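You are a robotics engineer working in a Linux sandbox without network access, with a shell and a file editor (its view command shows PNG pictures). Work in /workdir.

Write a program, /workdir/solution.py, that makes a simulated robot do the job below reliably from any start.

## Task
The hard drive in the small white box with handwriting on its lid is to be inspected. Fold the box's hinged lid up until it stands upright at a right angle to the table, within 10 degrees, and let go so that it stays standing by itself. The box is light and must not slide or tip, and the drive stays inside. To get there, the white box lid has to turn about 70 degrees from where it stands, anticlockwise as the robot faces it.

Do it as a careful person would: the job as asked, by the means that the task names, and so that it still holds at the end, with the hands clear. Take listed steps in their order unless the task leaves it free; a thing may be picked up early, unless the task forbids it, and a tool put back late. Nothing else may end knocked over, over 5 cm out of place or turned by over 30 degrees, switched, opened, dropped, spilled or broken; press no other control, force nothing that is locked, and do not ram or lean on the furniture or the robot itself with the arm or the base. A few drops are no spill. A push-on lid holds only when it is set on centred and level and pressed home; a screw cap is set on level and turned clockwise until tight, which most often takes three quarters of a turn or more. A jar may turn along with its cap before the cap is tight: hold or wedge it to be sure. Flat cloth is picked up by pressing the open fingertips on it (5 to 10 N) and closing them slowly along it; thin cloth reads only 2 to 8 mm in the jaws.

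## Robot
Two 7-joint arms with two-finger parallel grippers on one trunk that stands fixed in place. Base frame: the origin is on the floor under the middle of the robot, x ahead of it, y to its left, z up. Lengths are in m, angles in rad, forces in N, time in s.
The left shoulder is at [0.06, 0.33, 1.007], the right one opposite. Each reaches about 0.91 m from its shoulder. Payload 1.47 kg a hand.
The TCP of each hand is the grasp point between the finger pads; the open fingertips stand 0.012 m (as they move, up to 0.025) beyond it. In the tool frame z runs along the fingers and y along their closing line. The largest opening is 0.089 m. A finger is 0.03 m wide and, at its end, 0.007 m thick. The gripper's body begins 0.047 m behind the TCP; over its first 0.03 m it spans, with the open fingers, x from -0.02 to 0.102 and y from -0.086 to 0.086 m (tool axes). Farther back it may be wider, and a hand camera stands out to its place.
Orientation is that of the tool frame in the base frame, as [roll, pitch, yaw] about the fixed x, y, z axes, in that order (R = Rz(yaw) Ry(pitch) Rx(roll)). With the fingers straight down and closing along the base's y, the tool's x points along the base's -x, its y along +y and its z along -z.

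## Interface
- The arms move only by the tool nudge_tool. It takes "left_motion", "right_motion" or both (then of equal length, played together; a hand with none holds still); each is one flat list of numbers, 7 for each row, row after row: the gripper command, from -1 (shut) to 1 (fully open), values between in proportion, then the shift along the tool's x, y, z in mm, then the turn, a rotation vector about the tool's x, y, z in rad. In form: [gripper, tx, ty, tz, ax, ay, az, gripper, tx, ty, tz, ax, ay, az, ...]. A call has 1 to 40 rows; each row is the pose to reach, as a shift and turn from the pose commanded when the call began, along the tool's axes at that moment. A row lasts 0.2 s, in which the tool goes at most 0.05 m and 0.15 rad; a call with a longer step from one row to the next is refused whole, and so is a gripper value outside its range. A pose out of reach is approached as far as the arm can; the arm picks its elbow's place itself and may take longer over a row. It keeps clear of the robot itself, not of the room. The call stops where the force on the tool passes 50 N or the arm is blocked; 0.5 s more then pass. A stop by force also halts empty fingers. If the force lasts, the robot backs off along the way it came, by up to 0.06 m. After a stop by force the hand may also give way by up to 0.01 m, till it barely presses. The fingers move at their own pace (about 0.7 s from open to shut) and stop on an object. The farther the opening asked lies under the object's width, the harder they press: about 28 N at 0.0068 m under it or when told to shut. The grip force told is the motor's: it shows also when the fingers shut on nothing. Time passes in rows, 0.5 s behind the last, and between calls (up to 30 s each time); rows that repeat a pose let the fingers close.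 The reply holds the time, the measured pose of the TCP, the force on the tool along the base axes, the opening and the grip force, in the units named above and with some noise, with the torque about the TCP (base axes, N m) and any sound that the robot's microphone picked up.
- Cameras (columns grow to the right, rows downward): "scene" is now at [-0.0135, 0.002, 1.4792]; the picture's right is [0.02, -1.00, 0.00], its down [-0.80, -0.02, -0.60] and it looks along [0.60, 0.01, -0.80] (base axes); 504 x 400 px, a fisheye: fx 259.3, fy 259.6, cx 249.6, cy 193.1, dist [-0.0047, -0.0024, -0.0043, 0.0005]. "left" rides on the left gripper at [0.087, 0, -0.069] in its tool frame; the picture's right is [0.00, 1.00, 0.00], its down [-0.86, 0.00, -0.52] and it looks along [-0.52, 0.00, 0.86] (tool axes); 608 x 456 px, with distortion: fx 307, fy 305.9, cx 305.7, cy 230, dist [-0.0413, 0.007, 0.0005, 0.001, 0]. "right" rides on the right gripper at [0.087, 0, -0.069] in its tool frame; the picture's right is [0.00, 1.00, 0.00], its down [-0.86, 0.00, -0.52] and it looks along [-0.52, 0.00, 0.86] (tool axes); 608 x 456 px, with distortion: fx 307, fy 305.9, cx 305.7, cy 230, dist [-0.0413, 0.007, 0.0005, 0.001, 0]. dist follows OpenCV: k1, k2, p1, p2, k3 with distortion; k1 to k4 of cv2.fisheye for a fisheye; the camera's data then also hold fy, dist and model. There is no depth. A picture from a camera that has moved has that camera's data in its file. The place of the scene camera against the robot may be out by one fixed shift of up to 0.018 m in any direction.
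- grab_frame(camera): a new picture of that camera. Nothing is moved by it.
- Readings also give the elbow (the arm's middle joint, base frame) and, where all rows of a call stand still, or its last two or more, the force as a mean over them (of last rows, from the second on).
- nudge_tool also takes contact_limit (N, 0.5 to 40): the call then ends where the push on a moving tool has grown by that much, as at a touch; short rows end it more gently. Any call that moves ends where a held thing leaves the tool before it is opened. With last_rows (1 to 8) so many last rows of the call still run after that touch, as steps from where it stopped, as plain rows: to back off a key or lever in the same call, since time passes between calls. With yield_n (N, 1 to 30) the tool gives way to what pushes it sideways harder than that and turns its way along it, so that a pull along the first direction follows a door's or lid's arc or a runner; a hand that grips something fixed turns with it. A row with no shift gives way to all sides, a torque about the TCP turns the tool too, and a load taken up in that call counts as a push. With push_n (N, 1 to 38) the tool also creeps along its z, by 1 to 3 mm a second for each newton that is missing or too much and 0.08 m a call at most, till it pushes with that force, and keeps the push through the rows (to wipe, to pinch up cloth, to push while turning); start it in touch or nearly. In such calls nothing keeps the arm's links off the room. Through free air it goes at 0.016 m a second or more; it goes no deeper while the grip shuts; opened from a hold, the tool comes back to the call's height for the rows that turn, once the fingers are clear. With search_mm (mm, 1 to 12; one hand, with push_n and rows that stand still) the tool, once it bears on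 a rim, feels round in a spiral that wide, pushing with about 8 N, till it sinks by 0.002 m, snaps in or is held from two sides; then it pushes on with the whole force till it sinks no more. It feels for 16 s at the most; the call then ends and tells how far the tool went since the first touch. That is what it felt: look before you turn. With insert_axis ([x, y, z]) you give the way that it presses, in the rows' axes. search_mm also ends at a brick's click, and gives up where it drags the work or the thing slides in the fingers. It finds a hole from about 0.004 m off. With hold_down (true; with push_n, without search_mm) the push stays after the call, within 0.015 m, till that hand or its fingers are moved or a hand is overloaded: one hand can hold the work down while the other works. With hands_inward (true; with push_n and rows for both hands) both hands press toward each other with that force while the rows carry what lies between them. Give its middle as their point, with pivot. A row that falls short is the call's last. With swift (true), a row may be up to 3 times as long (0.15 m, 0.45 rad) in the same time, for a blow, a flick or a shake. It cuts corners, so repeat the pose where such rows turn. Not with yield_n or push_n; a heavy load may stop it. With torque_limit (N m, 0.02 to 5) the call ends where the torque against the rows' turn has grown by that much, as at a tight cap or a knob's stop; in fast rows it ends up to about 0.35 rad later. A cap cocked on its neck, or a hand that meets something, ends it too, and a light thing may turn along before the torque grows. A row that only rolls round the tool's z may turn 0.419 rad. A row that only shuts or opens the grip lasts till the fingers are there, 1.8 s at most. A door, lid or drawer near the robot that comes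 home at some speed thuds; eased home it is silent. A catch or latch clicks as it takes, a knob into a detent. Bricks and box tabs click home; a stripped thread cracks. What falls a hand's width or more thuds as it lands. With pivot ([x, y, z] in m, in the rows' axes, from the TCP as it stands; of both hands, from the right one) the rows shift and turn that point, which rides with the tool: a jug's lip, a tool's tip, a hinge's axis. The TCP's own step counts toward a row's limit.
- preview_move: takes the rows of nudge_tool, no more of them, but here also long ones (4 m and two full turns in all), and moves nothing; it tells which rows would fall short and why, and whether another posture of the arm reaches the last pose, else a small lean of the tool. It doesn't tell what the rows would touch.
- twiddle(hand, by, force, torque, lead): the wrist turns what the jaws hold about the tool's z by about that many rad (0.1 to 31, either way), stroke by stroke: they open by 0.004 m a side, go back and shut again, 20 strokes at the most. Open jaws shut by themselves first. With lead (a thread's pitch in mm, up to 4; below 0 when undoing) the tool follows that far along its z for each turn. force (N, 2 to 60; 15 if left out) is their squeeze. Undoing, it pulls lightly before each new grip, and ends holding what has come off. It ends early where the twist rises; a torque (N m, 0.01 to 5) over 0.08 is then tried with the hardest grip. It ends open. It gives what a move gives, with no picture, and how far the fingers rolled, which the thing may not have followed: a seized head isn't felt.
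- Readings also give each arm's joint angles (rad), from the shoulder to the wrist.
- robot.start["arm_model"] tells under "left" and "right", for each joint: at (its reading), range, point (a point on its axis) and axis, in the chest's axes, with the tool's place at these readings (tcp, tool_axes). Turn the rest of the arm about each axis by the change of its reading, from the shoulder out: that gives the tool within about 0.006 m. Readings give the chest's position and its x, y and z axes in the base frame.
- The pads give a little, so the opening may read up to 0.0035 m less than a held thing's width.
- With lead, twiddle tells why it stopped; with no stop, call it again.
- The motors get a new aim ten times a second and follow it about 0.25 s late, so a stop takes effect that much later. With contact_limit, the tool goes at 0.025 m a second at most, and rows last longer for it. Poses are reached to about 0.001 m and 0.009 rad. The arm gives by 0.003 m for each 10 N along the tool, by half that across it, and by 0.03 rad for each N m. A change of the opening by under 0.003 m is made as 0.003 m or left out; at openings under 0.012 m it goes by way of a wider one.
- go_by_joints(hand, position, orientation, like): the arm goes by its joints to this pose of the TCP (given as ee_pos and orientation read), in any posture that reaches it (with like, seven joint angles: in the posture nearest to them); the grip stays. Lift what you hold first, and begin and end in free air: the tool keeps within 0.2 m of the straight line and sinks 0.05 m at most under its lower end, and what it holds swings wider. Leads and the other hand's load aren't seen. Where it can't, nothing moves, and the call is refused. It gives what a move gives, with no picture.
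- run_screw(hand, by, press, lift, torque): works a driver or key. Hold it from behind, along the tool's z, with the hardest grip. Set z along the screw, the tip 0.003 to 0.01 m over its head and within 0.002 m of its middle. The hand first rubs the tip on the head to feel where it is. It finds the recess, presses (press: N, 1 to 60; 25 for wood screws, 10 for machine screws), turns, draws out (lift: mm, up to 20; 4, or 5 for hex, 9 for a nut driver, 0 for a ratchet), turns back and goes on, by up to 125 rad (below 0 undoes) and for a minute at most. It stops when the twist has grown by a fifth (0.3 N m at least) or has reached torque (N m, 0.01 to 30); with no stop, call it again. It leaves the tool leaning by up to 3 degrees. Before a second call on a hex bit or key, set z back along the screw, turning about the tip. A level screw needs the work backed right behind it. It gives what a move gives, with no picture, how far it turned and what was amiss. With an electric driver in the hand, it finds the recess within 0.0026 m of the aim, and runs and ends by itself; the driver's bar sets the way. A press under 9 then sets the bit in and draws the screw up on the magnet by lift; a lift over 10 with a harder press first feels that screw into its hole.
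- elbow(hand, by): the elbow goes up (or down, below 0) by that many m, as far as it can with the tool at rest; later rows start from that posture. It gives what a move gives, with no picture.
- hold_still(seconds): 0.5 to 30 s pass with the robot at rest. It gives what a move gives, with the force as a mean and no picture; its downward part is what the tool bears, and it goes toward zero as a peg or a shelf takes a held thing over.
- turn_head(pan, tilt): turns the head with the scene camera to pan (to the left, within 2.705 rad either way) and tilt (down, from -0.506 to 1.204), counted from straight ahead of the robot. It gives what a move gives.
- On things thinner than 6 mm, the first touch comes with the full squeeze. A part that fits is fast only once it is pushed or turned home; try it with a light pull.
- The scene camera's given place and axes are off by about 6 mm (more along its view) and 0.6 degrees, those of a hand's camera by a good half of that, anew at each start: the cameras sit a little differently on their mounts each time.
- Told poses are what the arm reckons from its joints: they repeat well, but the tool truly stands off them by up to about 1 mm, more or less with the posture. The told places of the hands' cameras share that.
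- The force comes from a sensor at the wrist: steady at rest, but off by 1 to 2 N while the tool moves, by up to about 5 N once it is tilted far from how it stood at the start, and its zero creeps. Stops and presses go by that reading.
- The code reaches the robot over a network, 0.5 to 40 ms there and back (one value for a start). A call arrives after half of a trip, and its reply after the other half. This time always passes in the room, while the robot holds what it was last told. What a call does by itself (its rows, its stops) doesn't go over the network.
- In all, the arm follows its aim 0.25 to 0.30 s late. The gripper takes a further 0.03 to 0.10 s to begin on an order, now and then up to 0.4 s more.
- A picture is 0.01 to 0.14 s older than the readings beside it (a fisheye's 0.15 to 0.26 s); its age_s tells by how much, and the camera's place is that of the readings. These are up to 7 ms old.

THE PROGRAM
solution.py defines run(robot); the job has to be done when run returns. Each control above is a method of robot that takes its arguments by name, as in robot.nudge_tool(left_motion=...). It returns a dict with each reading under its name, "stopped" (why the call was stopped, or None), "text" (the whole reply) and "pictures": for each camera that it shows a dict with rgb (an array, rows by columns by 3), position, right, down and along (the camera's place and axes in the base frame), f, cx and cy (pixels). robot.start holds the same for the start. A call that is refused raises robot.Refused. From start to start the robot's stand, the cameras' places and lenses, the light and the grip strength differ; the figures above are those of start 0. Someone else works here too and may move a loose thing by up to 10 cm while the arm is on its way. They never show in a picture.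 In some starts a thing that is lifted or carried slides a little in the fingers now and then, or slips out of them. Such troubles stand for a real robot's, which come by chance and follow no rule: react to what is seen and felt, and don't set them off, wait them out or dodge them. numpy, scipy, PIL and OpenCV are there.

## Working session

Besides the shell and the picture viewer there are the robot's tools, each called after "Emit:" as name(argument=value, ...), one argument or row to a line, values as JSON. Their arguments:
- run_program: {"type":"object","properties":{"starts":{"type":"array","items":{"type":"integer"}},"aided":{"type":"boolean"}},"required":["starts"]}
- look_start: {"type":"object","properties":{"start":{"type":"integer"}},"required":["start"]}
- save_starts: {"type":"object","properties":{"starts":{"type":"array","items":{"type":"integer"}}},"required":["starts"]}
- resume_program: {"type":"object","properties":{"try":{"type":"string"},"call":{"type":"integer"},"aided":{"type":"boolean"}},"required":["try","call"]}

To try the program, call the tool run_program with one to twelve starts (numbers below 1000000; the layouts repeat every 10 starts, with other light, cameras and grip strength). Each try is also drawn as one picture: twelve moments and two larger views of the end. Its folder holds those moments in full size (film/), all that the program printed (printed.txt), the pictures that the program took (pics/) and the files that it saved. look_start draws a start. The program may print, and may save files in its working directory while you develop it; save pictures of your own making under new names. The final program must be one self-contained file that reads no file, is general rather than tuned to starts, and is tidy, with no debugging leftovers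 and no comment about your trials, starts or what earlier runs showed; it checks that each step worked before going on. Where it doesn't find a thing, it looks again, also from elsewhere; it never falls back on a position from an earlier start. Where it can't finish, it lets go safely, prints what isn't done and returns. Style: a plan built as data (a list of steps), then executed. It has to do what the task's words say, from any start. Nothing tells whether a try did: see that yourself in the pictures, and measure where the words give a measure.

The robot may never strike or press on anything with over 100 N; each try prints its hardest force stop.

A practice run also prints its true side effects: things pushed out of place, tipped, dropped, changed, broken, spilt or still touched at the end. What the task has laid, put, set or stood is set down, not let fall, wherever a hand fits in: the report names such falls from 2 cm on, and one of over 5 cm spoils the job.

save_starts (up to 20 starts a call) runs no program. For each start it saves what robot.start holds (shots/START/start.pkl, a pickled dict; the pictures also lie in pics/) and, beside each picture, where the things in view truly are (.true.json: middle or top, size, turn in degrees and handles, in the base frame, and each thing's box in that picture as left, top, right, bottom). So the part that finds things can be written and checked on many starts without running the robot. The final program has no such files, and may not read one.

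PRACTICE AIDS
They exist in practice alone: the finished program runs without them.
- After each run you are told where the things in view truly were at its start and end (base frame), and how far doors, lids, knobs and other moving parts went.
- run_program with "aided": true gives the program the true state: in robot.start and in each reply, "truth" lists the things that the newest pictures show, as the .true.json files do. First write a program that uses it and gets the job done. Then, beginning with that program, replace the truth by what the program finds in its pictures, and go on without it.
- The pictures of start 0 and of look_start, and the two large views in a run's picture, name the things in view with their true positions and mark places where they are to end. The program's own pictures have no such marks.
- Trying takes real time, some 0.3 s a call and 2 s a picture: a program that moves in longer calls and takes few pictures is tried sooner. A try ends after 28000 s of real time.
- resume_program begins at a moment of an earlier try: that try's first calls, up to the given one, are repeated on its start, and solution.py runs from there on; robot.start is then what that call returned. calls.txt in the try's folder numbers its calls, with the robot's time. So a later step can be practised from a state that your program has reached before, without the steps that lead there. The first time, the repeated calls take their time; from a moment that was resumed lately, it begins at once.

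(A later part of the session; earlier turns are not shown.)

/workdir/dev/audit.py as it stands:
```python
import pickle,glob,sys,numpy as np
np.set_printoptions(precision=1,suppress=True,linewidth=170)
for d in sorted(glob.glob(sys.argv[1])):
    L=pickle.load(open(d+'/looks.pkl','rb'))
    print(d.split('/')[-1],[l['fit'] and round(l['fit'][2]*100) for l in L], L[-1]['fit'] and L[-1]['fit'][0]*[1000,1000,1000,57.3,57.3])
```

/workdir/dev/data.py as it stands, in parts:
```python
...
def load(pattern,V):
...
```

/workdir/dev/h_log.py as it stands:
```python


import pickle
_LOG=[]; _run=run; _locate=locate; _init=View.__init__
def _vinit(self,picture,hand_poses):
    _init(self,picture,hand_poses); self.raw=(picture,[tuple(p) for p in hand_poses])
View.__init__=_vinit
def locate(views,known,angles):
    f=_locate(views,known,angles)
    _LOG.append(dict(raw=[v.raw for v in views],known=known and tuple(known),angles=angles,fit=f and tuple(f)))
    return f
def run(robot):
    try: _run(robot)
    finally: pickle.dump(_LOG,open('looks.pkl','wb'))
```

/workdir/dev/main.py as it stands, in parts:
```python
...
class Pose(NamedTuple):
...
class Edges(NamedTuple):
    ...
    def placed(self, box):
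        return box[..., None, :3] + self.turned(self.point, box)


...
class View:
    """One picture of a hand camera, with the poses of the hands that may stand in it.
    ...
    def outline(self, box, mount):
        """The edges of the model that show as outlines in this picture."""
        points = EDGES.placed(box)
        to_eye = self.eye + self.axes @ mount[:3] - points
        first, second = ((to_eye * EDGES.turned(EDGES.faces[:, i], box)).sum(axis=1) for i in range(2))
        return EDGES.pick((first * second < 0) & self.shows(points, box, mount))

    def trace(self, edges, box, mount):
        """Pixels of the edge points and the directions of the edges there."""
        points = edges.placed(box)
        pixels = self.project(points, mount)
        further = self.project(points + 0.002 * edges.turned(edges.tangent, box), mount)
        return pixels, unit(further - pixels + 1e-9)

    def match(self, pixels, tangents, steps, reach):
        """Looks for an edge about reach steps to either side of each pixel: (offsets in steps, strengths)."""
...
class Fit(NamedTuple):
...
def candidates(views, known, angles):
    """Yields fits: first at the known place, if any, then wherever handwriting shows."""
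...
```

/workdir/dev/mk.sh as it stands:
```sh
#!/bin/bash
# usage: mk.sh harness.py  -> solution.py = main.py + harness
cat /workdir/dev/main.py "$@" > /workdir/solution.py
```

View /workdir/runs/007_start30/film.png

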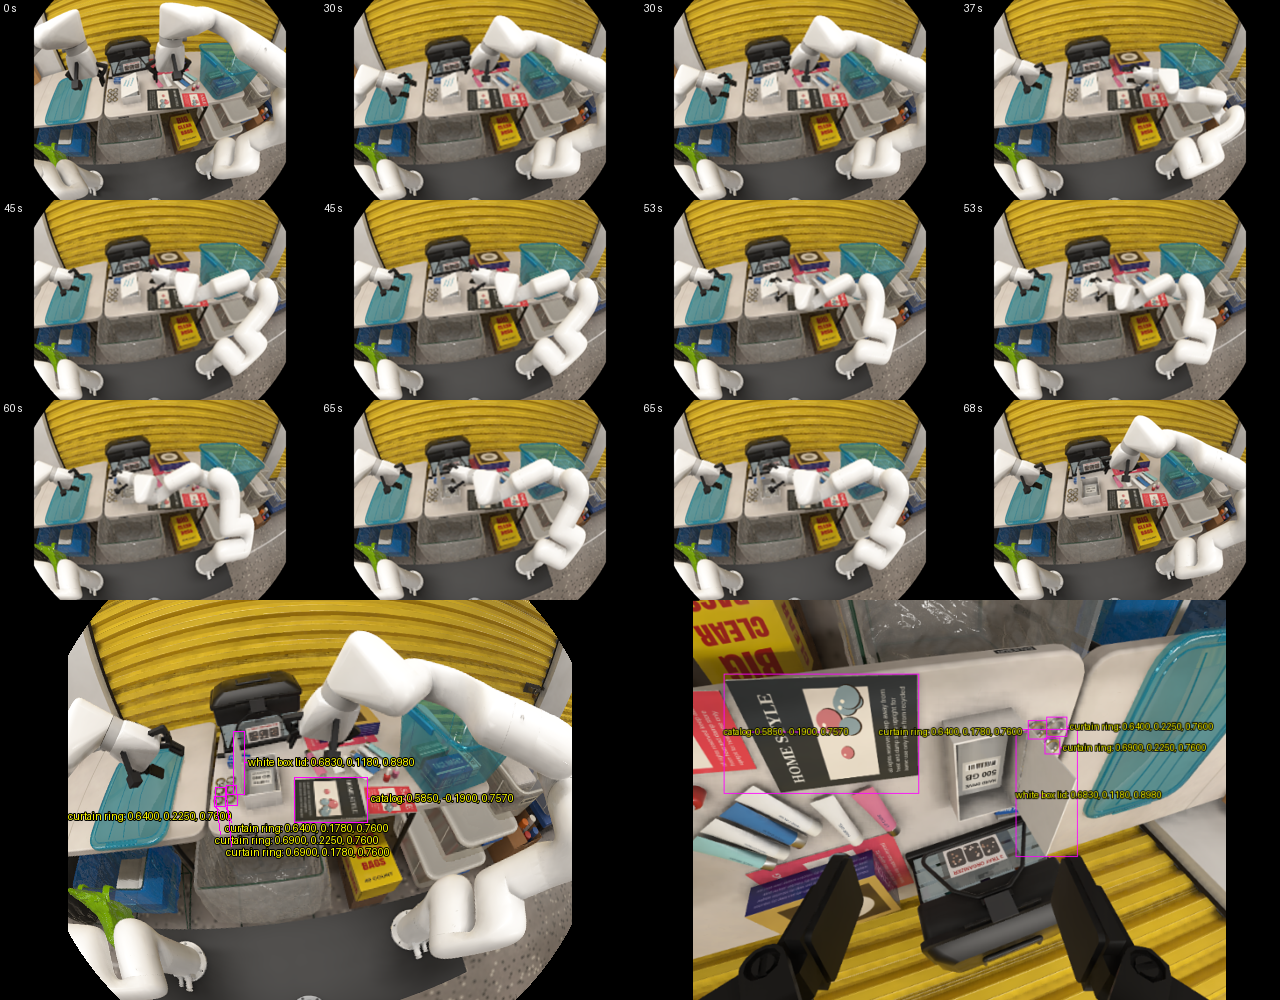

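```bash
cd /workdir && python3 dev/audit.py 'runs/007*'; cat runs/007_start30/calls.txt | cut -c1-110; python3 - <<'EOF'
import json,glob
seen={}
for f in sorted(glob.glob('/workdir/shots/0/pics/*.true.json'))+sorted(glob.glob('/workdir/shots/3/pics/*.true.json'))+sorted(glob.glob('/workdir/shots/6/pics/*.true.json')):
    d=json.load(open(f))
    for t in (d if isinstance(d,list) else d.get('things',d)):
        print(f[15:40],str(t)[:200])
EOF
```

```text
007_start28 [90, 85, 92, 91, 93, 94, 93, 87] [735.4  65.9 824.6   1.9  88.4]
007_start29 [93, 90, 93, 90, 89, 88, 90, 87] [687.8 119.6 833.6   2.2  90.7]
007_start30 [65, 84, 82, 86, 87, 89, 90, 84] [689.9 116.6 823.7   2.1  89.1]
007_start31 [92, 84, 93, 92, 91, 92, 93, 89] [732.1  17.8 831.2   1.9  88.3]
007_start32 [91, 94, 91, 92, 91, 91, 94, 88] [735.6  65.6 823.4   2.   87.9]
007_start33 [87, 98, 87, 88, 93, 93, 94, 85] [690.7 117.1 828.6   1.8  89.7]
1 2.4 s nudge_tool
2 4.4 s nudge_tool
3 4.5 s grab_frame
4 4.5 s grab_frame
5 30.4 s nudge_tool
6 33.4 s nudge_tool
7 33.5 s grab_frame
8 33.5 s grab_frame
9 37.2 s nudge_tool
10 40.2 s nudge_tool
11 40.2 s grab_frame
12 40.3 s grab_frame
13 42.1 s nudge_tool
14 45.1 s nudge_tool
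15 45.2 s grab_frame
16 45.2 s grab_frame
17 48.0 s nudge_tool
18 48.0 s grab_frame
19 48.1 s grab_frame
20 52.7 s nudge_tool
21 52.7 s grab_frame
22 52.8 s grab_frame
23 60.0 s nudge_tool
24 63.4 s nudge_tool
25 63.5 s grab_frame
26 63.5 s grab_frame
27 65.3 s nudge_tool
28 68.3 s nudge_tool
29 68.4 s grab_frame
30 68.5 s grab_frame
0/pics/000_left.true.json {'name': 'white box lid', 'centre': [0.685, 0.054, 0.855], 'handles': [[0.687, -0.009, 0.878]], 'moves': 'turns', 'axis': [-1.0, -0.03, 0.0], 'pivot': [0.683, 0.117, 0.831], 'now': 20.0, 'shut_open': 
0/pics/000_left.true.json {'name': 'curtain ring', 'centre': [0.64, 0.225, 0.76], 'size': [0.046, 0.04, 0.01], 'yaw': -90.0, 'tilt': 0, 'foot_top_z': [0.755, 0.765], 'box': [291, 261, 318, 283]}
0/pics/000_left.true.json {'name': 'curtain ring', 'centre': [0.64, 0.178, 0.76], 'size': [0.046, 0.04, 0.01], 'yaw': -90.0, 'tilt': 0, 'foot_top_z': [0.755, 0.765], 'box': [263, 261, 290, 283]}
0/pics/000_left.true.json {'name': 'curtain ring', 'centre': [0.69, 0.225, 0.76], 'size': [0.046, 0.04, 0.01], 'yaw': -90.0, 'tilt': 0, 'foot_top_z': [0.755, 0.765], 'box': [291, 284, 317, 305]}
0/pics/000_left.true.json {'name': 'curtain ring', 'centre': [0.69, 0.178, 0.76], 'size': [0.046, 0.04, 0.01], 'yaw': -90.0, 'tilt': 0, 'foot_top_z': [0.755, 0.765], 'box': [265, 284, 290, 304]}
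0/pics/000_right.true.jso {'name': 'white box lid', 'centre': [0.685, 0.054, 0.855], 'handles': [[0.687, -0.009, 0.878]], 'moves': 'turns', 'axis': [-1.0, -0.03, 0.0], 'pivot': [0.683, 0.117, 0.831], 'now': 20.0, 'shut_open': 
0/pics/000_right.true.jso {'name': 'curtain ring', 'centre': [0.64, 0.225, 0.76], 'size': [0.046, 0.04, 0.01], 'yaw': -90.0, 'tilt': 0, 'foot_top_z': [0.755, 0.765], 'box': [472, 249, 496, 268]}
0/pics/000_right.true.jso {'name': 'curtain ring', 'centre': [0.64, 0.178, 0.76], 'size': [0.046, 0.04, 0.01], 'yaw': -90.0, 'tilt': 0, 'foot_top_z': [0.755, 0.765], 'box': [449, 249, 472, 268]}
0/pics/000_right.true.jso {'name': 'curtain ring', 'centre': [0.69, 0.225, 0.76], 'size': [0.046, 0.04, 0.01], 'yaw': -90.0, 'tilt': 0, 'foot_top_z': [0.755, 0.765], 'box': [466, 269, 488, 287]}
0/pics/000_right.true.jso {'name': 'curtain ring', 'centre': [0.69, 0.178, 0.76], 'size': [0.046, 0.04, 0.01], 'yaw': -90.0, 'tilt': 0, 'foot_top_z': [0.755, 0.765], 'box': [444, 269, 465, 284]}
0/pics/000_scene.true.jso {'name': 'white box lid', 'centre': [0.685, 0.054, 0.855], 'handles': [[0.687, -0.009, 0.878]], 'moves': 'turns', 'axis': [-1.0, -0.03, 0.0], 'pivot': [0.683, 0.117, 0.831], 'now': 20.0, 'shut_open': 
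0/pics/000_scene.true.jso {'name': 'curtain ring', 'centre': [0.64, 0.225, 0.76], 'size': [0.046, 0.04, 0.01], 'yaw': -90.0, 'tilt': 0, 'foot_top_z': [0.755, 0.765], 'box': [190, 160, 202, 170]}
0/pics/000_scene.true.jso {'name': 'curtain ring', 'centre': [0.64, 0.178, 0.76], 'size': [0.046, 0.04, 0.01], 'yaw': -90.0, 'tilt': 0, 'foot_top_z': [0.755, 0.765], 'box': [202, 161, 213, 170]}
0/pics/000_scene.true.jso {'name': 'curtain ring', 'centre': [0.69, 0.225, 0.76], 'size': [0.046, 0.04, 0.01], 'yaw': -90.0, 'tilt': 0, 'foot_top_z': [0.755, 0.765], 'box': [192, 151, 203, 160]}
0/pics/000_scene.true.jso {'name': 'curtain ring', 'centre': [0.69, 0.178, 0.76], 'size': [0.046, 0.04, 0.01], 'yaw': -90.0, 'tilt': 0, 'foot_top_z': [0.755, 0.765], 'box': [203, 150, 215, 160]}
3/pics/000_left.true.json {'name': 'white box lid', 'centre': [0.685, 0.054, 0.855], 'handles': [[0.687, -0.009, 0.878]], 'moves': 'turns', 'axis': [-1.0, -0.03, 0.0], 'pivot': [0.683, 0.117, 0.831], 'now': 20.0, 'shut_open': 
3/pics/000_right.true.jso {'name': 'white box lid', 'centre': [0.685, 0.054, 0.855], 'handles': [[0.687, -0.009, 0.878]], 'moves': 'turns', 'axis': [-1.0, -0.03, 0.0], 'pivot': [0.683, 0.117, 0.831], 'now': 20.0, 'shut_open': 
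3/pics/000_scene.true.jso {'name': 'white box lid', 'centre': [0.685, 0.054, 0.855], 'handles': [[0.687, -0.009, 0.878]], 'moves': 'turns', 'axis': [-1.0, -0.03, 0.0], 'pivot': [0.683, 0.117, 0.831], 'now': 20.0, 'shut_open': 
6/pics/000_left.true.json {'name': 'white box lid', 'centre': [0.685, 0.054, 0.855], 'handles': [[0.687, -0.009, 0.878]], 'moves': 'turns', 'axis': [-1.0, -0.03, 0.0], 'pivot': [0.683, 0.117, 0.831], 'now': 20.0, 'shut_open': 
6/pics/000_left.true.json {'name': 'catalog', 'centre': [0.585, -0.19, 0.757], 'size': [0.25, 0.2, 0.004], 'yaw': -96.0, 'tilt': 0, 'foot_top_z': [0.755, 0.759], 'box': [6, 205, 176, 310]}
6/pics/000_left.true.json {'name': 'curtain ring', 'centre': [0.64, 0.178, 0.76], 'size': [0.046, 0.04, 0.01], 'yaw': -90.0, 'tilt': 0, 'foot_top_z': [0.755, 0.765], 'box': [303, 280, 329, 301]}
6/pics/000_left.true.json {'name': 'curtain ring', 'centre': [0.64, 0.225, 0.76], 'size': [0.046, 0.04, 0.01], 'yaw': -90.0, 'tilt': 0, 'foot_top_z': [0.755, 0.765], 'box': [330, 280, 355, 301]}
6/pics/000_right.true.jso {'name': 'white box lid', 'centre': [0.685, 0.054, 0.855], 'handles': [[0.687, -0.009, 0.878]], 'moves': 'turns', 'axis': [-1.0, -0.03, 0.0], 'pivot': [0.683, 0.117, 0.831], 'now': 20.0, 'shut_open': 
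6/pics/000_right.true.jso {'name': 'catalog', 'centre': [0.585, -0.19, 0.757], 'size': [0.25, 0.2, 0.004], 'yaw': -96.0, 'tilt': 0, 'foot_top_z': [0.755, 0.759], 'box': [188, 196, 356, 309]}
6/pics/000_right.true.jso {'name': 'curtain ring', 'centre': [0.64, 0.178, 0.76], 'size': [0.046, 0.04, 0.01], 'yaw': -90.0, 'tilt': 0, 'foot_top_z': [0.755, 0.765], 'box': [471, 275, 496, 296]}
6/pics/000_right.true.jso {'name': 'curtain ring', 'centre': [0.64, 0.225, 0.76], 'size': [0.046, 0.04, 0.01], 'yaw': -90.0, 'tilt': 0, 'foot_top_z': [0.755, 0.765], 'box': [495, 275, 523, 297]}
6/pics/000_scene.true.jso {'name': 'white box lid', 'centre': [0.685, 0.054, 0.855], 'handles': [[0.687, -0.009, 0.878]], 'moves': 'turns', 'axis': [-1.0, -0.03, 0.0], 'pivot': [0.683, 0.117, 0.831], 'now': 20.0, 'shut_open': 
6/pics/000_scene.true.jso {'name': 'catalog', 'centre': [0.585, -0.19, 0.757], 'size': [0.25, 0.2, 0.004], 'yaw': -96.0, 'tilt': 0, 'foot_top_z': [0.755, 0.759], 'box': [324, 281, 409, 360]}
6/pics/000_scene.true.jso {'name': 'curtain ring', 'centre': [0.64, 0.178, 0.76], 'size': [0.046, 0.04, 0.01], 'yaw': -90.0, 'tilt': 0, 'foot_top_z': [0.755, 0.765]}
6/pics/000_scene.true.jso {'name': 'curtain ring', 'centre': [0.64, 0.225, 0.76], 'size': [0.046, 0.04, 0.01], 'yaw': -90.0, 'tilt': 0, 'foot_top_z': [0.755, 0.765], 'box': [255, 280, 267, 289]}
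```

```bash
cd /workdir/dev && cat > show.py <<'EOF'
import pickle,sys,numpy as np,cv2
sys.path.insert(0,'/workdir/dev')
import main as m
def views_of(l): return [m.View(p,[m.Pose(*h) for h in hp]) for p,hp in l['raw']]
def overlay(l,fit=None,scale=1.5):
    out=[]
    fit=fit or l['fit']
    for i,(v,(p,_)) in enumerate(zip(views_of(l),l['raw'])):
        im=cv2.resize(np.ascontiguousarray(p['rgb'][...,::-1]),None,fx=scale,fy=scale,interpolation=cv2.INTER_CUBIC)
        if fit:
            e=v.outline(fit[0],fit[1][i]); px,t=v.trace(e,fit[0],fit[1][i])
            near=np.maximum(1,0.2/np.linalg.norm(e.placed(fit[0])-v.eye,axis=1))[:,None]
            o,s=v.match(px,t,t[:,::-1]*[1,-1]*near,1.5)
            ok=(s>0.3)&(abs(o)<1.5); print('view',i,len(ok),ok.mean().round(2),'lid',ok[e.on_lid].mean().round(2),'body',ok[~e.on_lid].mean().round(2))
            for q,k in zip(px,ok): cv2.circle(im,tuple(np.rint((q+.5)*scale-.5).astype(int)),1,(0,200,0) if k else (0,0,255),-1)
        out.append(im)
    return np.hstack(out)
if __name__=='__main__':
    L=pickle.load(open(sys.argv[1]+'/looks.pkl','rb'))
    cv2.imwrite('/workdir/dev/v.png',np.vstack([overlay(L[int(k)],scale=1.25) for k in sys.argv[2:]]))
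    for k in sys.argv[2:]: print(L[int(k)]['fit'] and L[int(k)]['fit'][0]*[1000,1000,1000,57.3,57.3])
EOF
python3 show.py ../runs/007_start30 0 7
```

```text
view 0 156 0.67 lid 0.57 body 0.78
view 1 181 0.89 lid 1.0 body 0.8
view 0 181 0.84 lid 0.9 body 0.79
view 1 194 0.89 lid 0.98 body 0.82
[685.51751116 117.86416315 828.7478848    2.14739033  20.61272523]
[689.94605328 116.60558703 823.74129619   2.08027203  89.13490393]
```

View /workdir/dev/v.png

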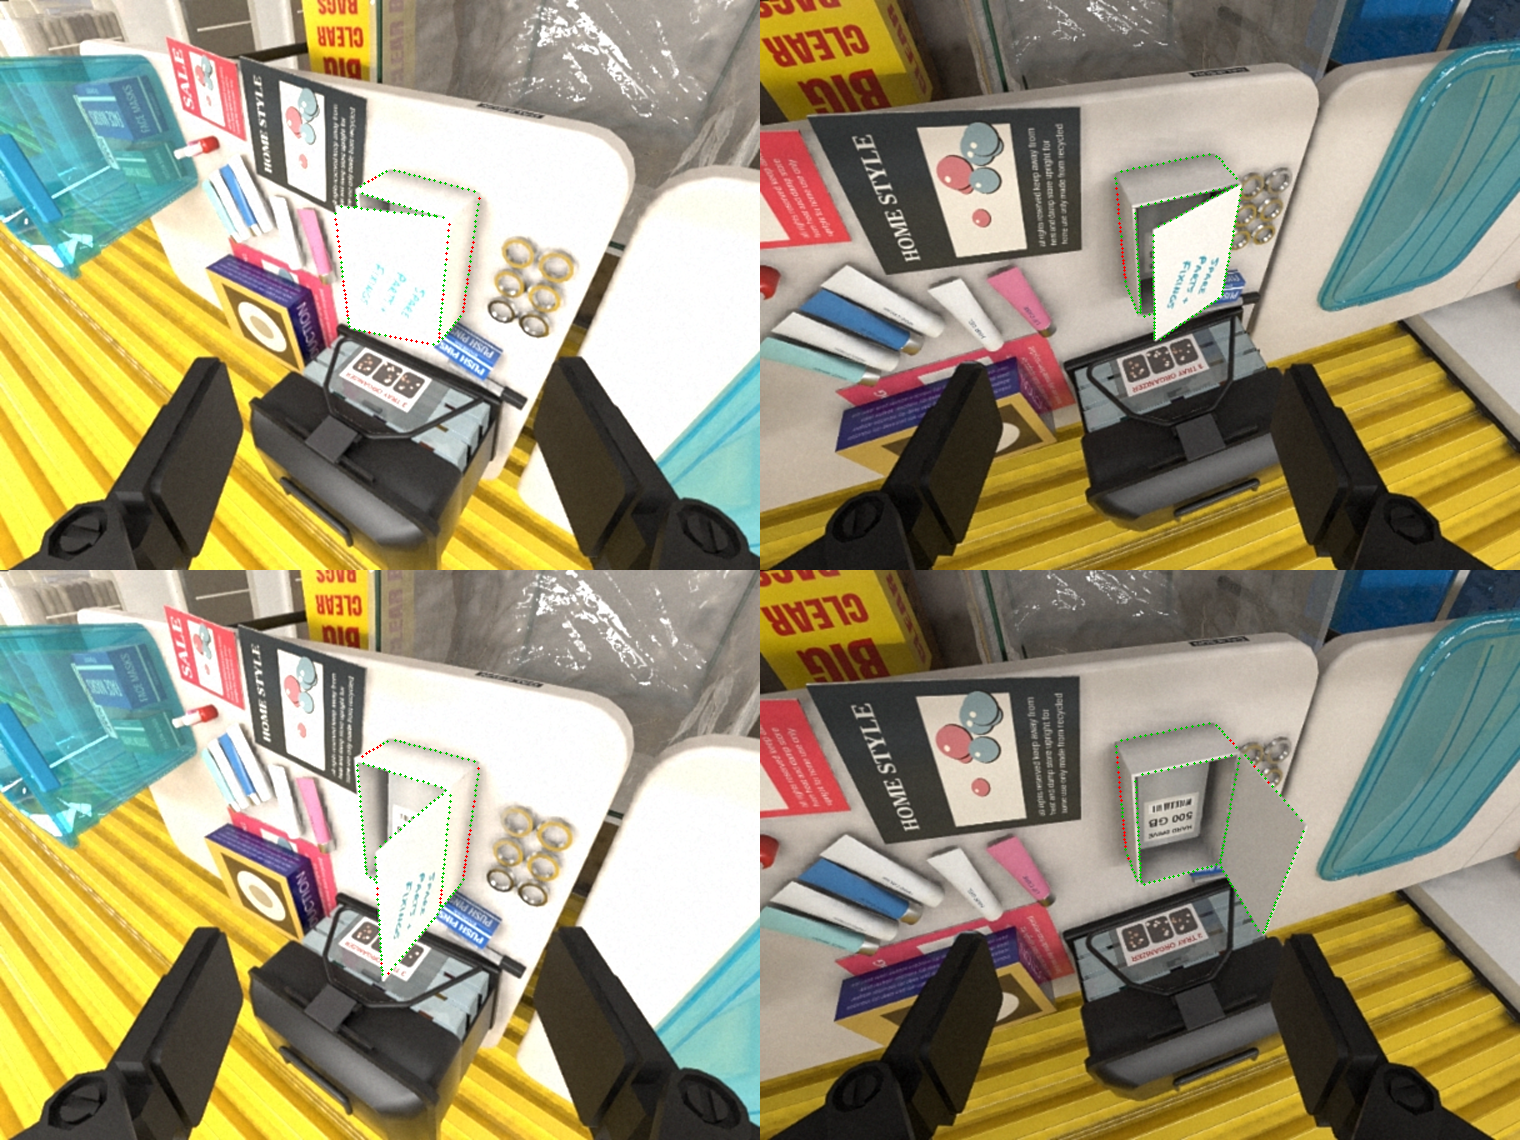

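Emit:
save_starts(
  starts=[100,101,102,103,104,105,106,107,108,109,110,111,112,113,114,115,116,117,118,119],
)

```text
shots/100: start.pkl, pics/000_scene.true.json, pics/000_right.true.json, pics/000_left.true.json
shots/101: start.pkl, pics/000_scene.true.json, pics/000_right.true.json, pics/000_left.true.json
shots/102: start.pkl, pics/000_scene.true.json, pics/000_right.true.json, pics/000_left.true.json
shots/103: start.pkl, pics/000_scene.true.json, pics/000_right.true.json, pics/000_left.true.json
shots/104: start.pkl, pics/000_scene.true.json, pics/000_right.true.json, pics/000_left.true.json
shots/105: start.pkl, pics/000_scene.true.json, pics/000_right.true.json, pics/000_left.true.json
shots/106: start.pkl, pics/000_scene.true.json, pics/000_right.true.json, pics/000_left.true.json
shots/107: start.pkl, pics/000_scene.true.json, pics/000_right.true.json, pics/000_left.true.json
shots/108: start.pkl, pics/000_scene.true.json, pics/000_right.true.json, pics/000_left.true.json
shots/109: start.pkl, pics/000_scene.true.json, pics/000_right.true.json, pics/000_left.true.json
shots/110: start.pkl, pics/000_scene.true.json, pics/000_right.true.json, pics/000_left.true.json
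shots/111: start.pkl, pics/000_scene.true.json, pics/000_right.true.json, pics/000_left.true.json
shots/112: start.pkl, pics/000_scene.true.json, pics/000_right.true.json, pics/000_left.true.json
shots/113: start.pkl, pics/000_scene.true.json, pics/000_right.true.json, pics/000_left.true.json
shots/114: start.pkl, pics/000_scene.true.json, pics/000_right.true.json, pics/000_left.true.json
shots/115: start.pkl, pics/000_scene.true.json, pics/000_right.true.json, pics/000_left.true.json
shots/116: start.pkl, pics/000_scene.true.json, pics/000_right.true.json, pics/000_left.true.json
shots/117: start.pkl, pics/000_scene.true.json, pics/000_right.true.json, pics/000_left.true.json
shots/118: start.pkl, pics/000_scene.true.json, pics/000_right.true.json, pics/000_left.true.json
shots/119: start.pkl, pics/000_scene.true.json, pics/000_right.true.json, pics/000_left.true.json
```

Emit:
save_starts(
  starts=[120,121,122,123,124,125,126,127,128,129,130,131,132,133,134,135,136,137,138,139],
)

```text
shots/120: start.pkl, pics/000_scene.true.json, pics/000_right.true.json, pics/000_left.true.json
shots/121: start.pkl, pics/000_scene.true.json, pics/000_right.true.json, pics/000_left.true.json
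shots/122: start.pkl, pics/000_scene.true.json, pics/000_right.true.json, pics/000_left.true.json
shots/123: start.pkl, pics/000_scene.true.json, pics/000_right.true.json, pics/000_left.true.json
shots/124: start.pkl, pics/000_scene.true.json, pics/000_right.true.json, pics/000_left.true.json
shots/125: start.pkl, pics/000_scene.true.json, pics/000_right.true.json, pics/000_left.true.json
shots/126: start.pkl, pics/000_scene.true.json, pics/000_right.true.json, pics/000_left.true.json
shots/127: start.pkl, pics/000_scene.true.json, pics/000_right.true.json, pics/000_left.true.json
shots/128: start.pkl, pics/000_scene.true.json, pics/000_right.true.json, pics/000_left.true.json
shots/129: start.pkl, pics/000_scene.true.json, pics/000_right.true.json, pics/000_left.true.json
shots/130: start.pkl, pics/000_scene.true.json, pics/000_right.true.json, pics/000_left.true.json
shots/131: start.pkl, pics/000_scene.true.json, pics/000_right.true.json, pics/000_left.true.json
shots/132: start.pkl, pics/000_scene.true.json, pics/000_right.true.json, pics/000_left.true.json
shots/133: start.pkl, pics/000_scene.true.json, pics/000_right.true.json, pics/000_left.true.json
shots/134: start.pkl, pics/000_scene.true.json, pics/000_right.true.json, pics/000_left.true.json
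shots/135: start.pkl, pics/000_scene.true.json, pics/000_right.true.json, pics/000_left.true.json
shots/136: start.pkl, pics/000_scene.true.json, pics/000_right.true.json, pics/000_left.true.json
shots/137: start.pkl, pics/000_scene.true.json, pics/000_right.true.json, pics/000_left.true.json
shots/138: start.pkl, pics/000_scene.true.json, pics/000_right.true.json, pics/000_left.true.json
shots/139: start.pkl, pics/000_scene.true.json, pics/000_right.true.json, pics/000_left.true.json
```

Emit:
save_starts(
  starts=[140,141,142,143,144,145,146,147,148,149,150,151,152,153,154,155,156,157,158,159],
)

```text
shots/140: start.pkl, pics/000_scene.true.json, pics/000_right.true.json, pics/000_left.true.json
shots/141: start.pkl, pics/000_scene.true.json, pics/000_right.true.json, pics/000_left.true.json
shots/142: start.pkl, pics/000_scene.true.json, pics/000_right.true.json, pics/000_left.true.json
shots/143: start.pkl, pics/000_scene.true.json, pics/000_right.true.json, pics/000_left.true.json
shots/144: start.pkl, pics/000_scene.true.json, pics/000_right.true.json, pics/000_left.true.json
shots/145: start.pkl, pics/000_scene.true.json, pics/000_right.true.json, pics/000_left.true.json
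shots/146: start.pkl, pics/000_scene.true.json, pics/000_right.true.json, pics/000_left.true.json
shots/147: start.pkl, pics/000_scene.true.json, pics/000_right.true.json, pics/000_left.true.json
shots/148: start.pkl, pics/000_scene.true.json, pics/000_right.true.json, pics/000_left.true.json
shots/149: start.pkl, pics/000_scene.true.json, pics/000_right.true.json, pics/000_left.true.json
shots/150: start.pkl, pics/000_scene.true.json, pics/000_right.true.json, pics/000_left.true.json
shots/151: start.pkl, pics/000_scene.true.json, pics/000_right.true.json, pics/000_left.true.json
shots/152: start.pkl, pics/000_scene.true.json, pics/000_right.true.json, pics/000_left.true.json
shots/153: start.pkl, pics/000_scene.true.json, pics/000_right.true.json, pics/000_left.true.json
shots/154: start.pkl, pics/000_scene.true.json, pics/000_right.true.json, pics/000_left.true.json
shots/155: start.pkl, pics/000_scene.true.json, pics/000_right.true.json, pics/000_left.true.json
shots/156: start.pkl, pics/000_scene.true.json, pics/000_right.true.json, pics/000_left.true.json
shots/157: start.pkl, pics/000_scene.true.json, pics/000_right.true.json, pics/000_left.true.json
shots/158: start.pkl, pics/000_scene.true.json, pics/000_right.true.json, pics/000_left.true.json
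shots/159: start.pkl, pics/000_scene.true.json, pics/000_right.true.json, pics/000_left.true.json
```

```bash
cd /workdir/dev && cat > expo.py <<'EOF'
import pickle,glob,numpy as np,cv2,os
rows=[]
for d in glob.glob('/workdir/shots/*'):
    s=pickle.load(open(d+'/start.pkl','rb'))
    for c in ('left','right'):
        im=np.asarray(s['pictures'][c]['rgb']); g=im.mean(2)
        f=im.astype(np.float32); n=np.median(np.abs(f-cv2.GaussianBlur(f,(0,0),1.5)))
        rows.append((int(os.path.basename(d)),c,g.mean(),(im.min(2)>247).mean(),np.percentile(g,85),n,im))
rows.sort(key=lambda r:-r[3])
for r in rows[:14]: print(r[0],r[1],np.round(r[2:6],2))
over=rows[:8]
rows.sort(key=lambda r:r[4]); print()
for r in rows[:6]: print(r[0],r[1],np.round(r[2:6],2))
dark=rows[:4]
print(np.percentile([r[2] for r in rows],[0,5,25,50,75,95,100]).round())
ims=[cv2.putText(cv2.resize(r[6][...,::-1],(405,304),interpolation=cv2.INTER_AREA),f'{r[0]}{r[1]}',(5,20),0,.7,(0,0,255),2) for r in over+dark]
cv2.imwrite('v.png',np.vstack([np.hstack(ims[i:i+4]) for i in range(0,12,4)]))
EOF
python3 expo.py
```

```text
137 left [1.5057e+02 1.2000e-01 2.4467e+02 2.2800e+00]
153 right [1.4776e+02 1.0000e-01 2.3533e+02 1.6000e+00]
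140 left [1.3856e+02 3.0000e-02 2.2800e+02 2.3100e+00]
139 left [1.3463e+02 2.0000e-02 2.1933e+02 1.8300e+00]
115 right [1.3359e+02 2.0000e-02 2.0833e+02 2.3900e+00]
102 right [1.2931e+02 2.0000e-02 2.0867e+02 1.8700e+00]
153 left [1.2281e+02 2.0000e-02 2.0200e+02 1.8700e+00]
113 left [1.3338e+02 2.0000e-02 2.2300e+02 1.9100e+00]
121 right [1.2262e+02 2.0000e-02 1.9167e+02 2.1000e+00]
9 right [1.3092e+02 2.0000e-02 2.0333e+02 1.5400e+00]
7 left [1.235e+02 2.000e-02 2.010e+02 1.870e+00]
100 left [1.2784e+02 2.0000e-02 2.0700e+02 2.2300e+00]
118 right [1.3170e+02 2.0000e-02 2.0467e+02 2.3100e+00]
134 right [1.1883e+02 1.0000e-02 1.8300e+02 2.0400e+00]

154 right [ 94.08   0.   143.67   1.41]
132 right [ 92.86   0.   145.33   1.65]
135 right [ 98.57   0.   151.67   1.4 ]
159 left [ 92.64   0.   152.     1.82]
131 right [104.25   0.   153.67   1.43]
3 right [ 94.74   0.   154.     1.89]
[ 93.  99. 108. 113. 120. 131. 151.]
```

View /workdir/dev/v.png

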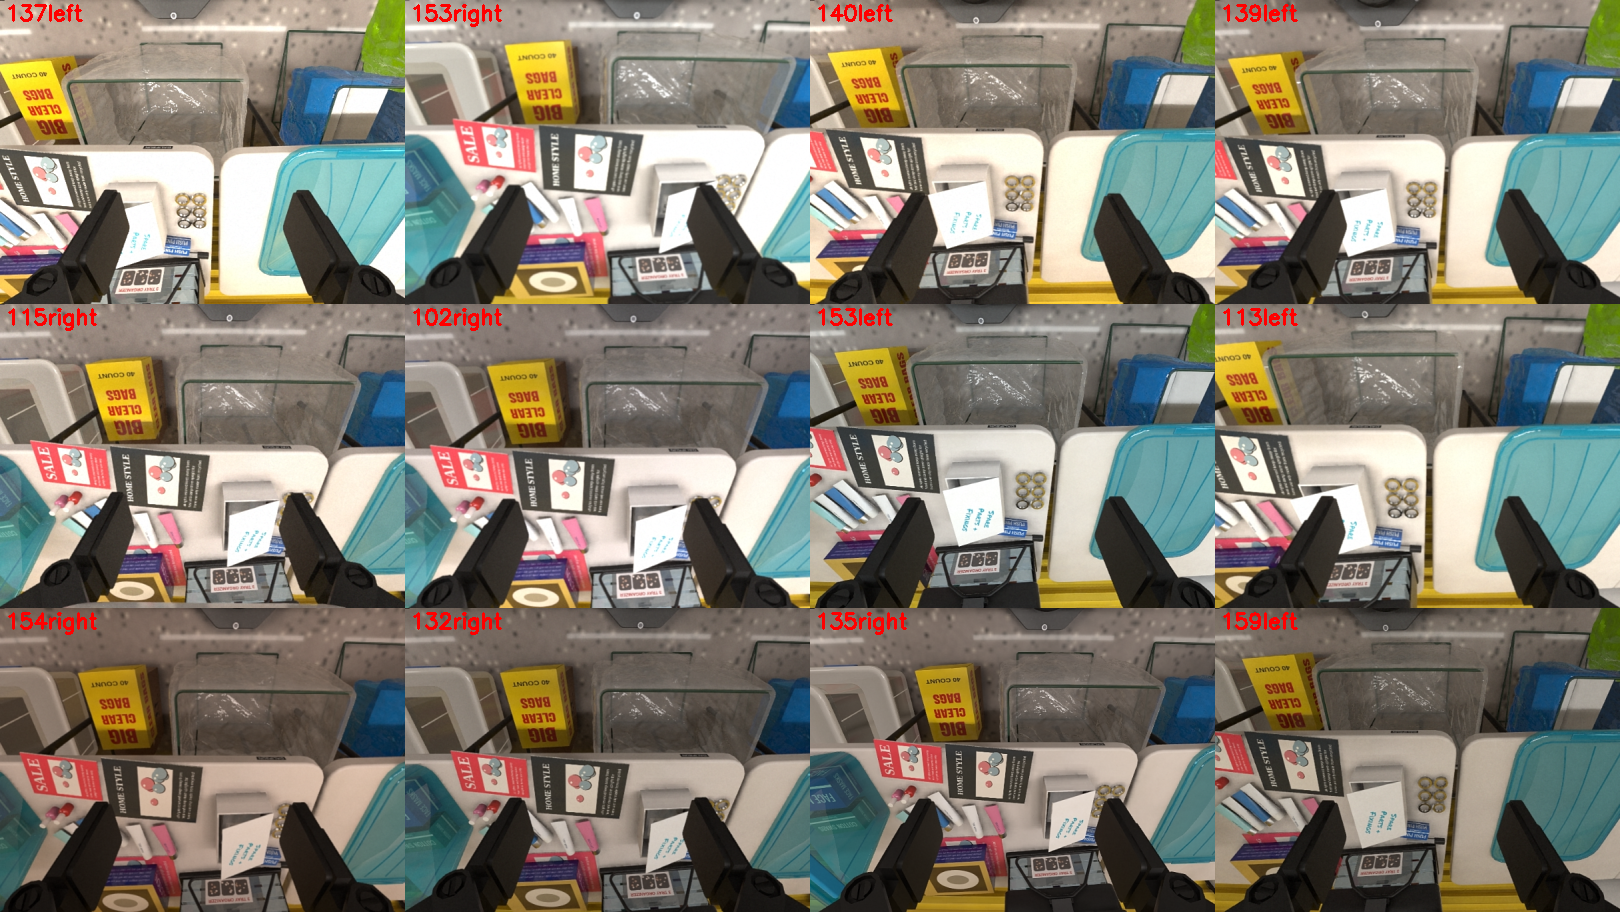

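```bash
cd /workdir/dev && ./mk.sh h_log.py
```

```text
(no output)
```

Emit:
run_program(
  starts=[137,153,140,113,154,132],
)

```text
start 137: the program ran to its end; ended at 35 s after 22 calls; force stops 0; side effects: none; picture: runs/011_start137/film.png
truly, at the start (base frame, m): white box lid middle [0.735, -0.046, 0.855], turned to 20.0 degrees (shut 0.0, open 170.0); catalog middle [0.635, -0.29, 0.757], turned -96.0 degrees
truly, at the end (base frame, m): white box lid middle [0.733, 0.014, 0.898], turned to 87.2 degrees (shut 0.0, open 170.0); curtain ring middle [0.69, 0.125, 0.76], turned -90.0 degrees
truly, parts that move: white box lid turns from 0 (shut) to 170 (open) degrees: 20 at the start, 20 to 87.2 on the way, 87.2 at the end; tackle box lid latch turns from 0 (shut) to 90 (open) degrees: 0 at the start, 0 to 0 on the way, 0 at the end; tackle box front door turns from 0 (shut) to 92 (open) degrees: 0 at the start, 0 to 0 on the way, 0 at the end
Done: the lid stands by itself at 86.6 degrees.

start 153: the program ran to its end; ended at 47 s after 42 calls; force stops 0; side effects: none; picture: runs/011_start153/film.png
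truly, at the start (base frame, m): white box lid middle [0.685, 0.054, 0.855], turned to 20.0 degrees (shut 0.0, open 170.0); catalog middle [0.585, -0.19, 0.757], turned -96.0 degrees
truly, at the end (base frame, m): white box lid middle [0.683, 0.119, 0.898], turned to 91.2 degrees (shut 0.0, open 170.0); catalog middle [0.585, -0.19, 0.757], turned -96.0 degrees; curtain ring middle [0.64, 0.225, 0.76], turned -90.0 degrees; curtain ring middle [0.64, 0.178, 0.76], turned -90.0 degrees; curtain ring middle [0.69, 0.225, 0.76], turned -90.0 degrees; curtain ring middle [0.69, 0.178, 0.76], turned -90.0 degrees
truly, parts that move: white box lid turns from 0 (shut) to 170 (open) degrees: 20 at the start, 20 to 91.2 on the way, 91.2 at the end; tackle box lid latch turns from 0 (shut) to 90 (open) degrees: 0 at the start, 0 to 0 on the way, 0 at the end; tackle box front door turns from 0 (shut) to 92 (open) degrees: 0 at the start, 0 to 0 on the way, 0 at the end
Could not stand clear and see that the lid stays: the lid stands at -1 degrees.
Could not post one hand to watch and one above the lid's corner: the gap under the lid is too narrow for a finger.
Could not post one hand to watch and one above the lid's corner: the gap under the lid is too narrow for a finger.
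Could not post one hand to watch and one above the lid's corner: the gap under the lid is too narrow for a finger.
Could not post one hand to watch and one above the lid's corner: the gap under the lid is too narrow for a finger.
Could not post one hand to watch and one above the lid's corner: the gap under the lid is too narrow for a finger.
Not done: post one hand to watch and one above the lid's corner; line the finger up with the gap; slip the finger under the lid; swing the lid upright; let go; measure the lid's angle; stand clear and see that the lid stays.

start 140: the program ran to its end; ended at 34 s after 22 calls; force stops 0; side effects: none; picture: runs/011_start140/film.png
truly, at the start (base frame, m): white box lid middle [0.685, 0.054, 0.855], turned to 20.0 degrees (shut 0.0, open 170.0)
truly, at the end (base frame, m): white box lid middle [0.683, 0.118, 0.898], turned to 90.1 degrees (shut 0.0, open 170.0); catalog middle [0.585, -0.19, 0.757], turned -96.0 degrees; curtain ring middle [0.64, 0.225, 0.76], turned -90.0 degrees; curtain ring middle [0.64, 0.178, 0.76], turned -90.0 degrees; curtain ring middle [0.69, 0.225, 0.76], turned -90.0 degrees; curtain ring middle [0.69, 0.178, 0.76], turned -90.0 degrees
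truly, parts that move: white box lid turns from 0 (shut) to 170 (open) degrees: 20 at the start, 20 to 90.1 on the way, 90.1 at the end; tackle box lid latch turns from 0 (shut) to 90 (open) degrees: 0 at the start, 0 to 0 on the way, 0 at the end; tackle box front door turns from 0 (shut) to 92 (open) degrees: 0 at the start, 0 to 0 on the way, 0 at the end
Done: the lid stands by itself at 89.6 degrees.

start 113: the program ran to its end; ended at 33 s after 22 calls; force stops 0; side effects: none; picture: runs/011_start113/film.png
truly, at the start (base frame, m): white box lid middle [0.685, 0.054, 0.855], turned to 20.0 degrees (shut 0.0, open 170.0); curtain ring middle [0.64, 0.225, 0.76], turned -90.0 degrees; curtain ring middle [0.64, 0.178, 0.76], turned -90.0 degrees
truly, at the end (base frame, m): white box lid middle [0.683, 0.117, 0.898], turned to 89.7 degrees (shut 0.0, open 170.0); catalog middle [0.585, -0.19, 0.757], turned -96.0 degrees; curtain ring middle [0.64, 0.225, 0.76], turned -90.0 degrees; curtain ring middle [0.64, 0.178, 0.76], turned -90.0 degrees; curtain ring middle [0.69, 0.225, 0.76], turned -90.0 degrees; curtain ring middle [0.69, 0.178, 0.76], turned -90.0 degrees
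truly, parts that move: white box lid turns from 0 (shut) to 170 (open) degrees: 20 at the start, 20 to 89.7 on the way, 89.7 at the end; tackle box lid latch turns from 0 (shut) to 90 (open) degrees: 0 at the start, 0 to 0 on the way, 0 at the end; tackle box front door turns from 0 (shut) to 92 (open) degrees: 0 at the start, 0 to 0 on the way, 0 at the end
Done: the lid stands by itself at 89.7 degrees.

start 154: the program ran to its end; ended at 34 s after 22 calls; force stops 0; side effects: none; picture: runs/011_start154/film.png
truly, at the start (base frame, m): white box lid middle [0.735, -0.046, 0.855], turned to 20.0 degrees (shut 0.0, open 170.0)
truly, at the end (base frame, m): white box lid middle [0.733, 0.015, 0.898], turned to 88.1 degrees (shut 0.0, open 170.0)
truly, parts that move: white box lid turns from 0 (shut) to 170 (open) degrees: 20 at the start, 20 to 88.1 on the way, 88.1 at the end; tackle box lid latch turns from 0 (shut) to 90 (open) degrees: 0 at the start, 0 to 0 on the way, 0 at the end; tackle box front door turns from 0 (shut) to 92 (open) degrees: 0 at the start, 0 to 0 on the way, 0 at the end
Done: the lid stands by itself at 88.5 degrees.

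start 132: the program ran to its end; ended at 34 s after 22 calls; force stops 0; side effects: none; picture: runs/011_start132/film.png
truly, at the start (base frame, m): white box lid middle [0.735, 0.004, 0.855], turned to 20.0 degrees (shut 0.0, open 170.0)
truly, at the end (base frame, m): white box lid middle [0.733, 0.066, 0.898], turned to 89.0 degrees (shut 0.0, open 170.0); curtain ring middle [0.69, 0.175, 0.76], turned -90.0 degrees; catalog middle [0.635, -0.24, 0.757], turned -96.0 degrees; curtain ring middle [0.69, 0.128, 0.76], turned -90.0 degrees
truly, parts that move: white box lid turns from 0 (shut) to 170 (open) degrees: 20 at the start, 20 to 89 on the way, 89 at the end; tackle box lid latch turns from 0 (shut) to 90 (open) degrees: 0 at the start, 0 to 0 on the way, 0 at the end; tackle box front door turns from 0 (shut) to 92 (open) degrees: 0 at the start, 0 to 0 on the way, 0 at the end
Done: the lid stands by itself at 88.3 degrees.
```

```bash
cd /workdir && python3 dev/audit.py 'runs/008*'
```

```text
(no output)
```

```bash
cd /workdir && python3 dev/audit.py 'runs/011*'; cd dev; python3 show.py ../runs/011_start153 4 5
```

```text
011_start113 [88, 91, 93, 92, 90, 87] [686.3 117.6 826.1   1.9  89.7]
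011_start132 [87, 85, 85, 87, 88, 84] [733.9  65.1 826.9   2.1  88.3]
011_start137 [89, 92, 93, 90, 92, 90] [734.   15.6 826.6   2.1  86.6]
011_start140 [91, 91, 91, 89, 89, 91] [684.4 118.  826.5   1.7  89.6]
011_start153 [87, 88, 91, 91, 95, 86, 87, 88, 88, 88, 86] [684.6 119.9 819.7   2.2  -0.8]
011_start154 [90, 90, 91, 91, 91, 95] [737.4  14.2 827.6   2.   88.5]
view 0 166 0.95 lid 0.98 body 0.92
view 1 119 0.97 lid 0.98 body 0.95
view 0 139 0.9 lid 0.94 body 0.84
view 1 139 0.86 lid 0.94 body 0.75
[680.04496607 119.70367828 831.55357723   1.88619878  90.74617843]
[ 6.84899089e+02  1.19790280e+02  8.18992635e+02  2.08188332e+00
 -6.99503709e-01]
```

View /workdir/dev/v.png

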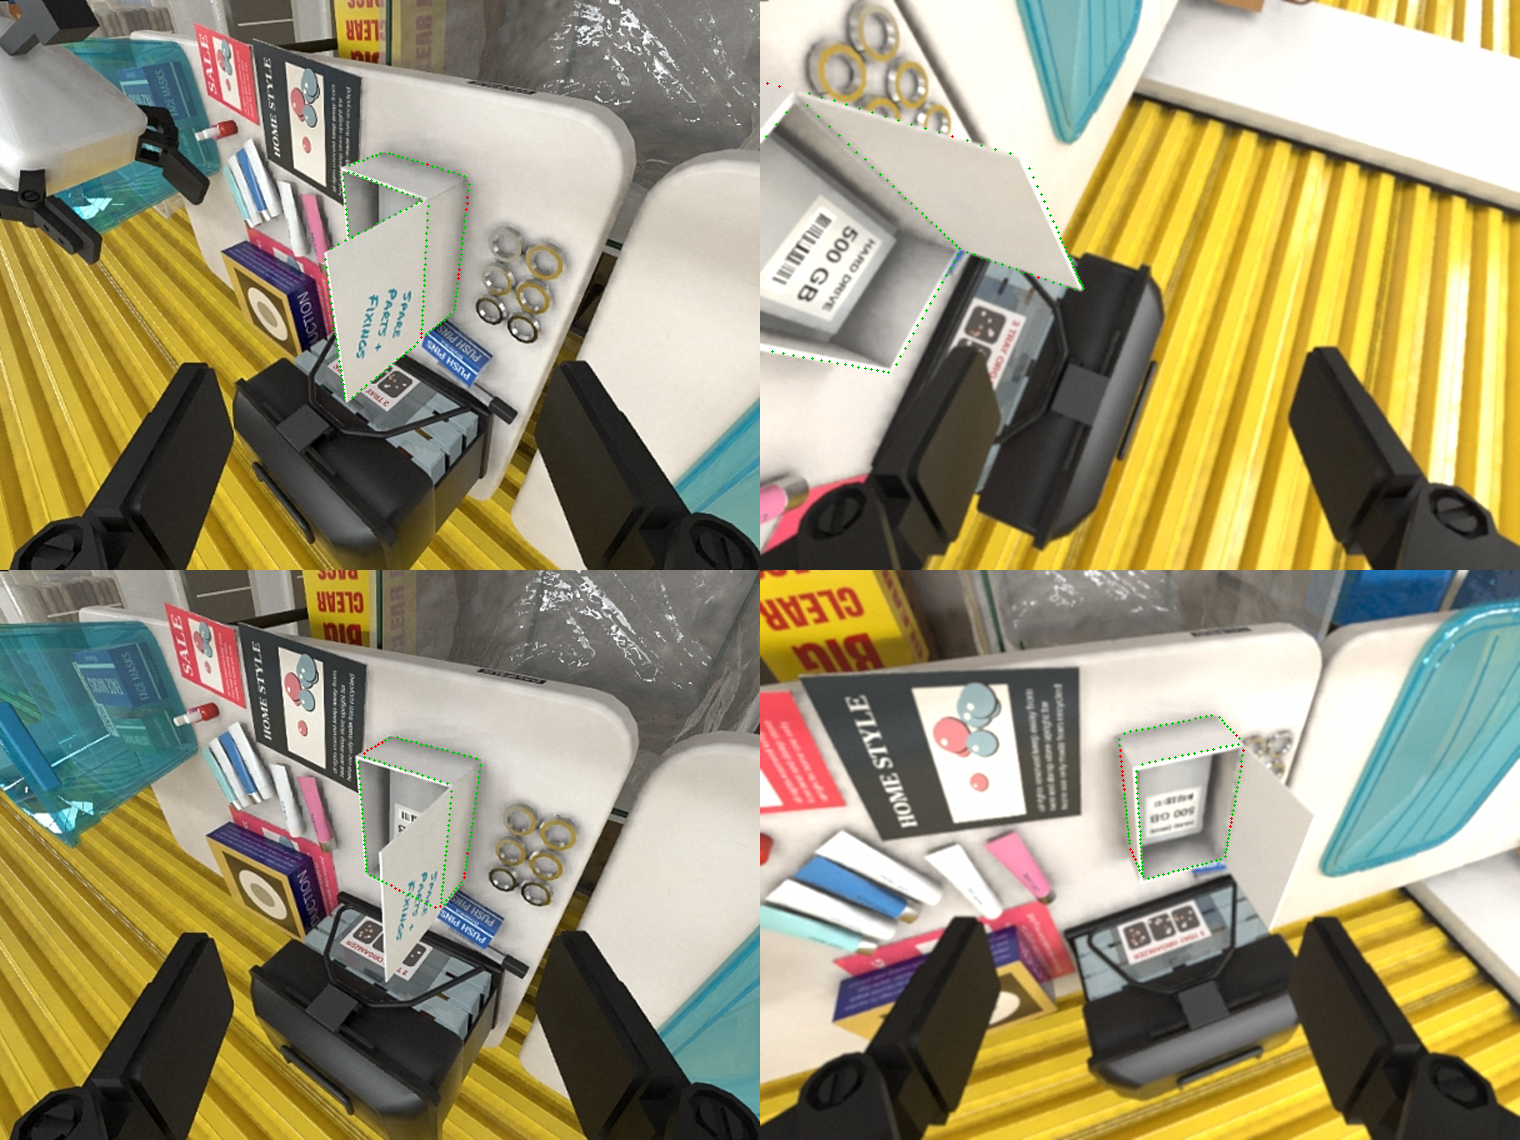

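```bash
cd /workdir/dev && python3 - <<'EOF'
import pickle,numpy as np,cv2,itertools
import main as m, show
np.set_printoptions(precision=1,suppress=True,linewidth=170)
L=pickle.load(open('../runs/011_start153/looks.pkl','rb'))
l=L[5]; V=show.views_of(l); known=m.Fit(*l['known'])
print(known.mounts*1000)
fits=[]
for f in itertools.islice(m.candidates(V,known,l['angles']),5):
    print(f.box*[1000,1000,1000,57.3,57.3],round(f.support,2),np.sqrt(((f.mounts/m.MOUNT_ERROR)**2).sum()).round(1)); fits.append(f)
cv2.imwrite('v.png',show.overlay(l,tuple(fits[0]),scale=1.3))
EOF
```

```text
[[ 1.1 -0.6  0.4 -4.6 -0.3  2.8]
 [ 1.1  0.7 -0.  -3.6  4.1 -2.5]]
[683.9 118.4 825.1   1.9  90.9] 0.73 2.7
[684.9 119.8 819.    2.1  -0.7] 0.86 2.9
[ 692.3 -351.3  741.6   25.7   90.4] 0.5 1.3
[683.9 118.4 825.1   1.9  91. ] 0.74 2.6
[ 551.2 -136.2  899.8   -0.4   92.3] 0.41 1.7
view 0 182 0.96 lid 0.98 body 0.94
view 1 194 0.74 lid 0.72 body 0.75
```

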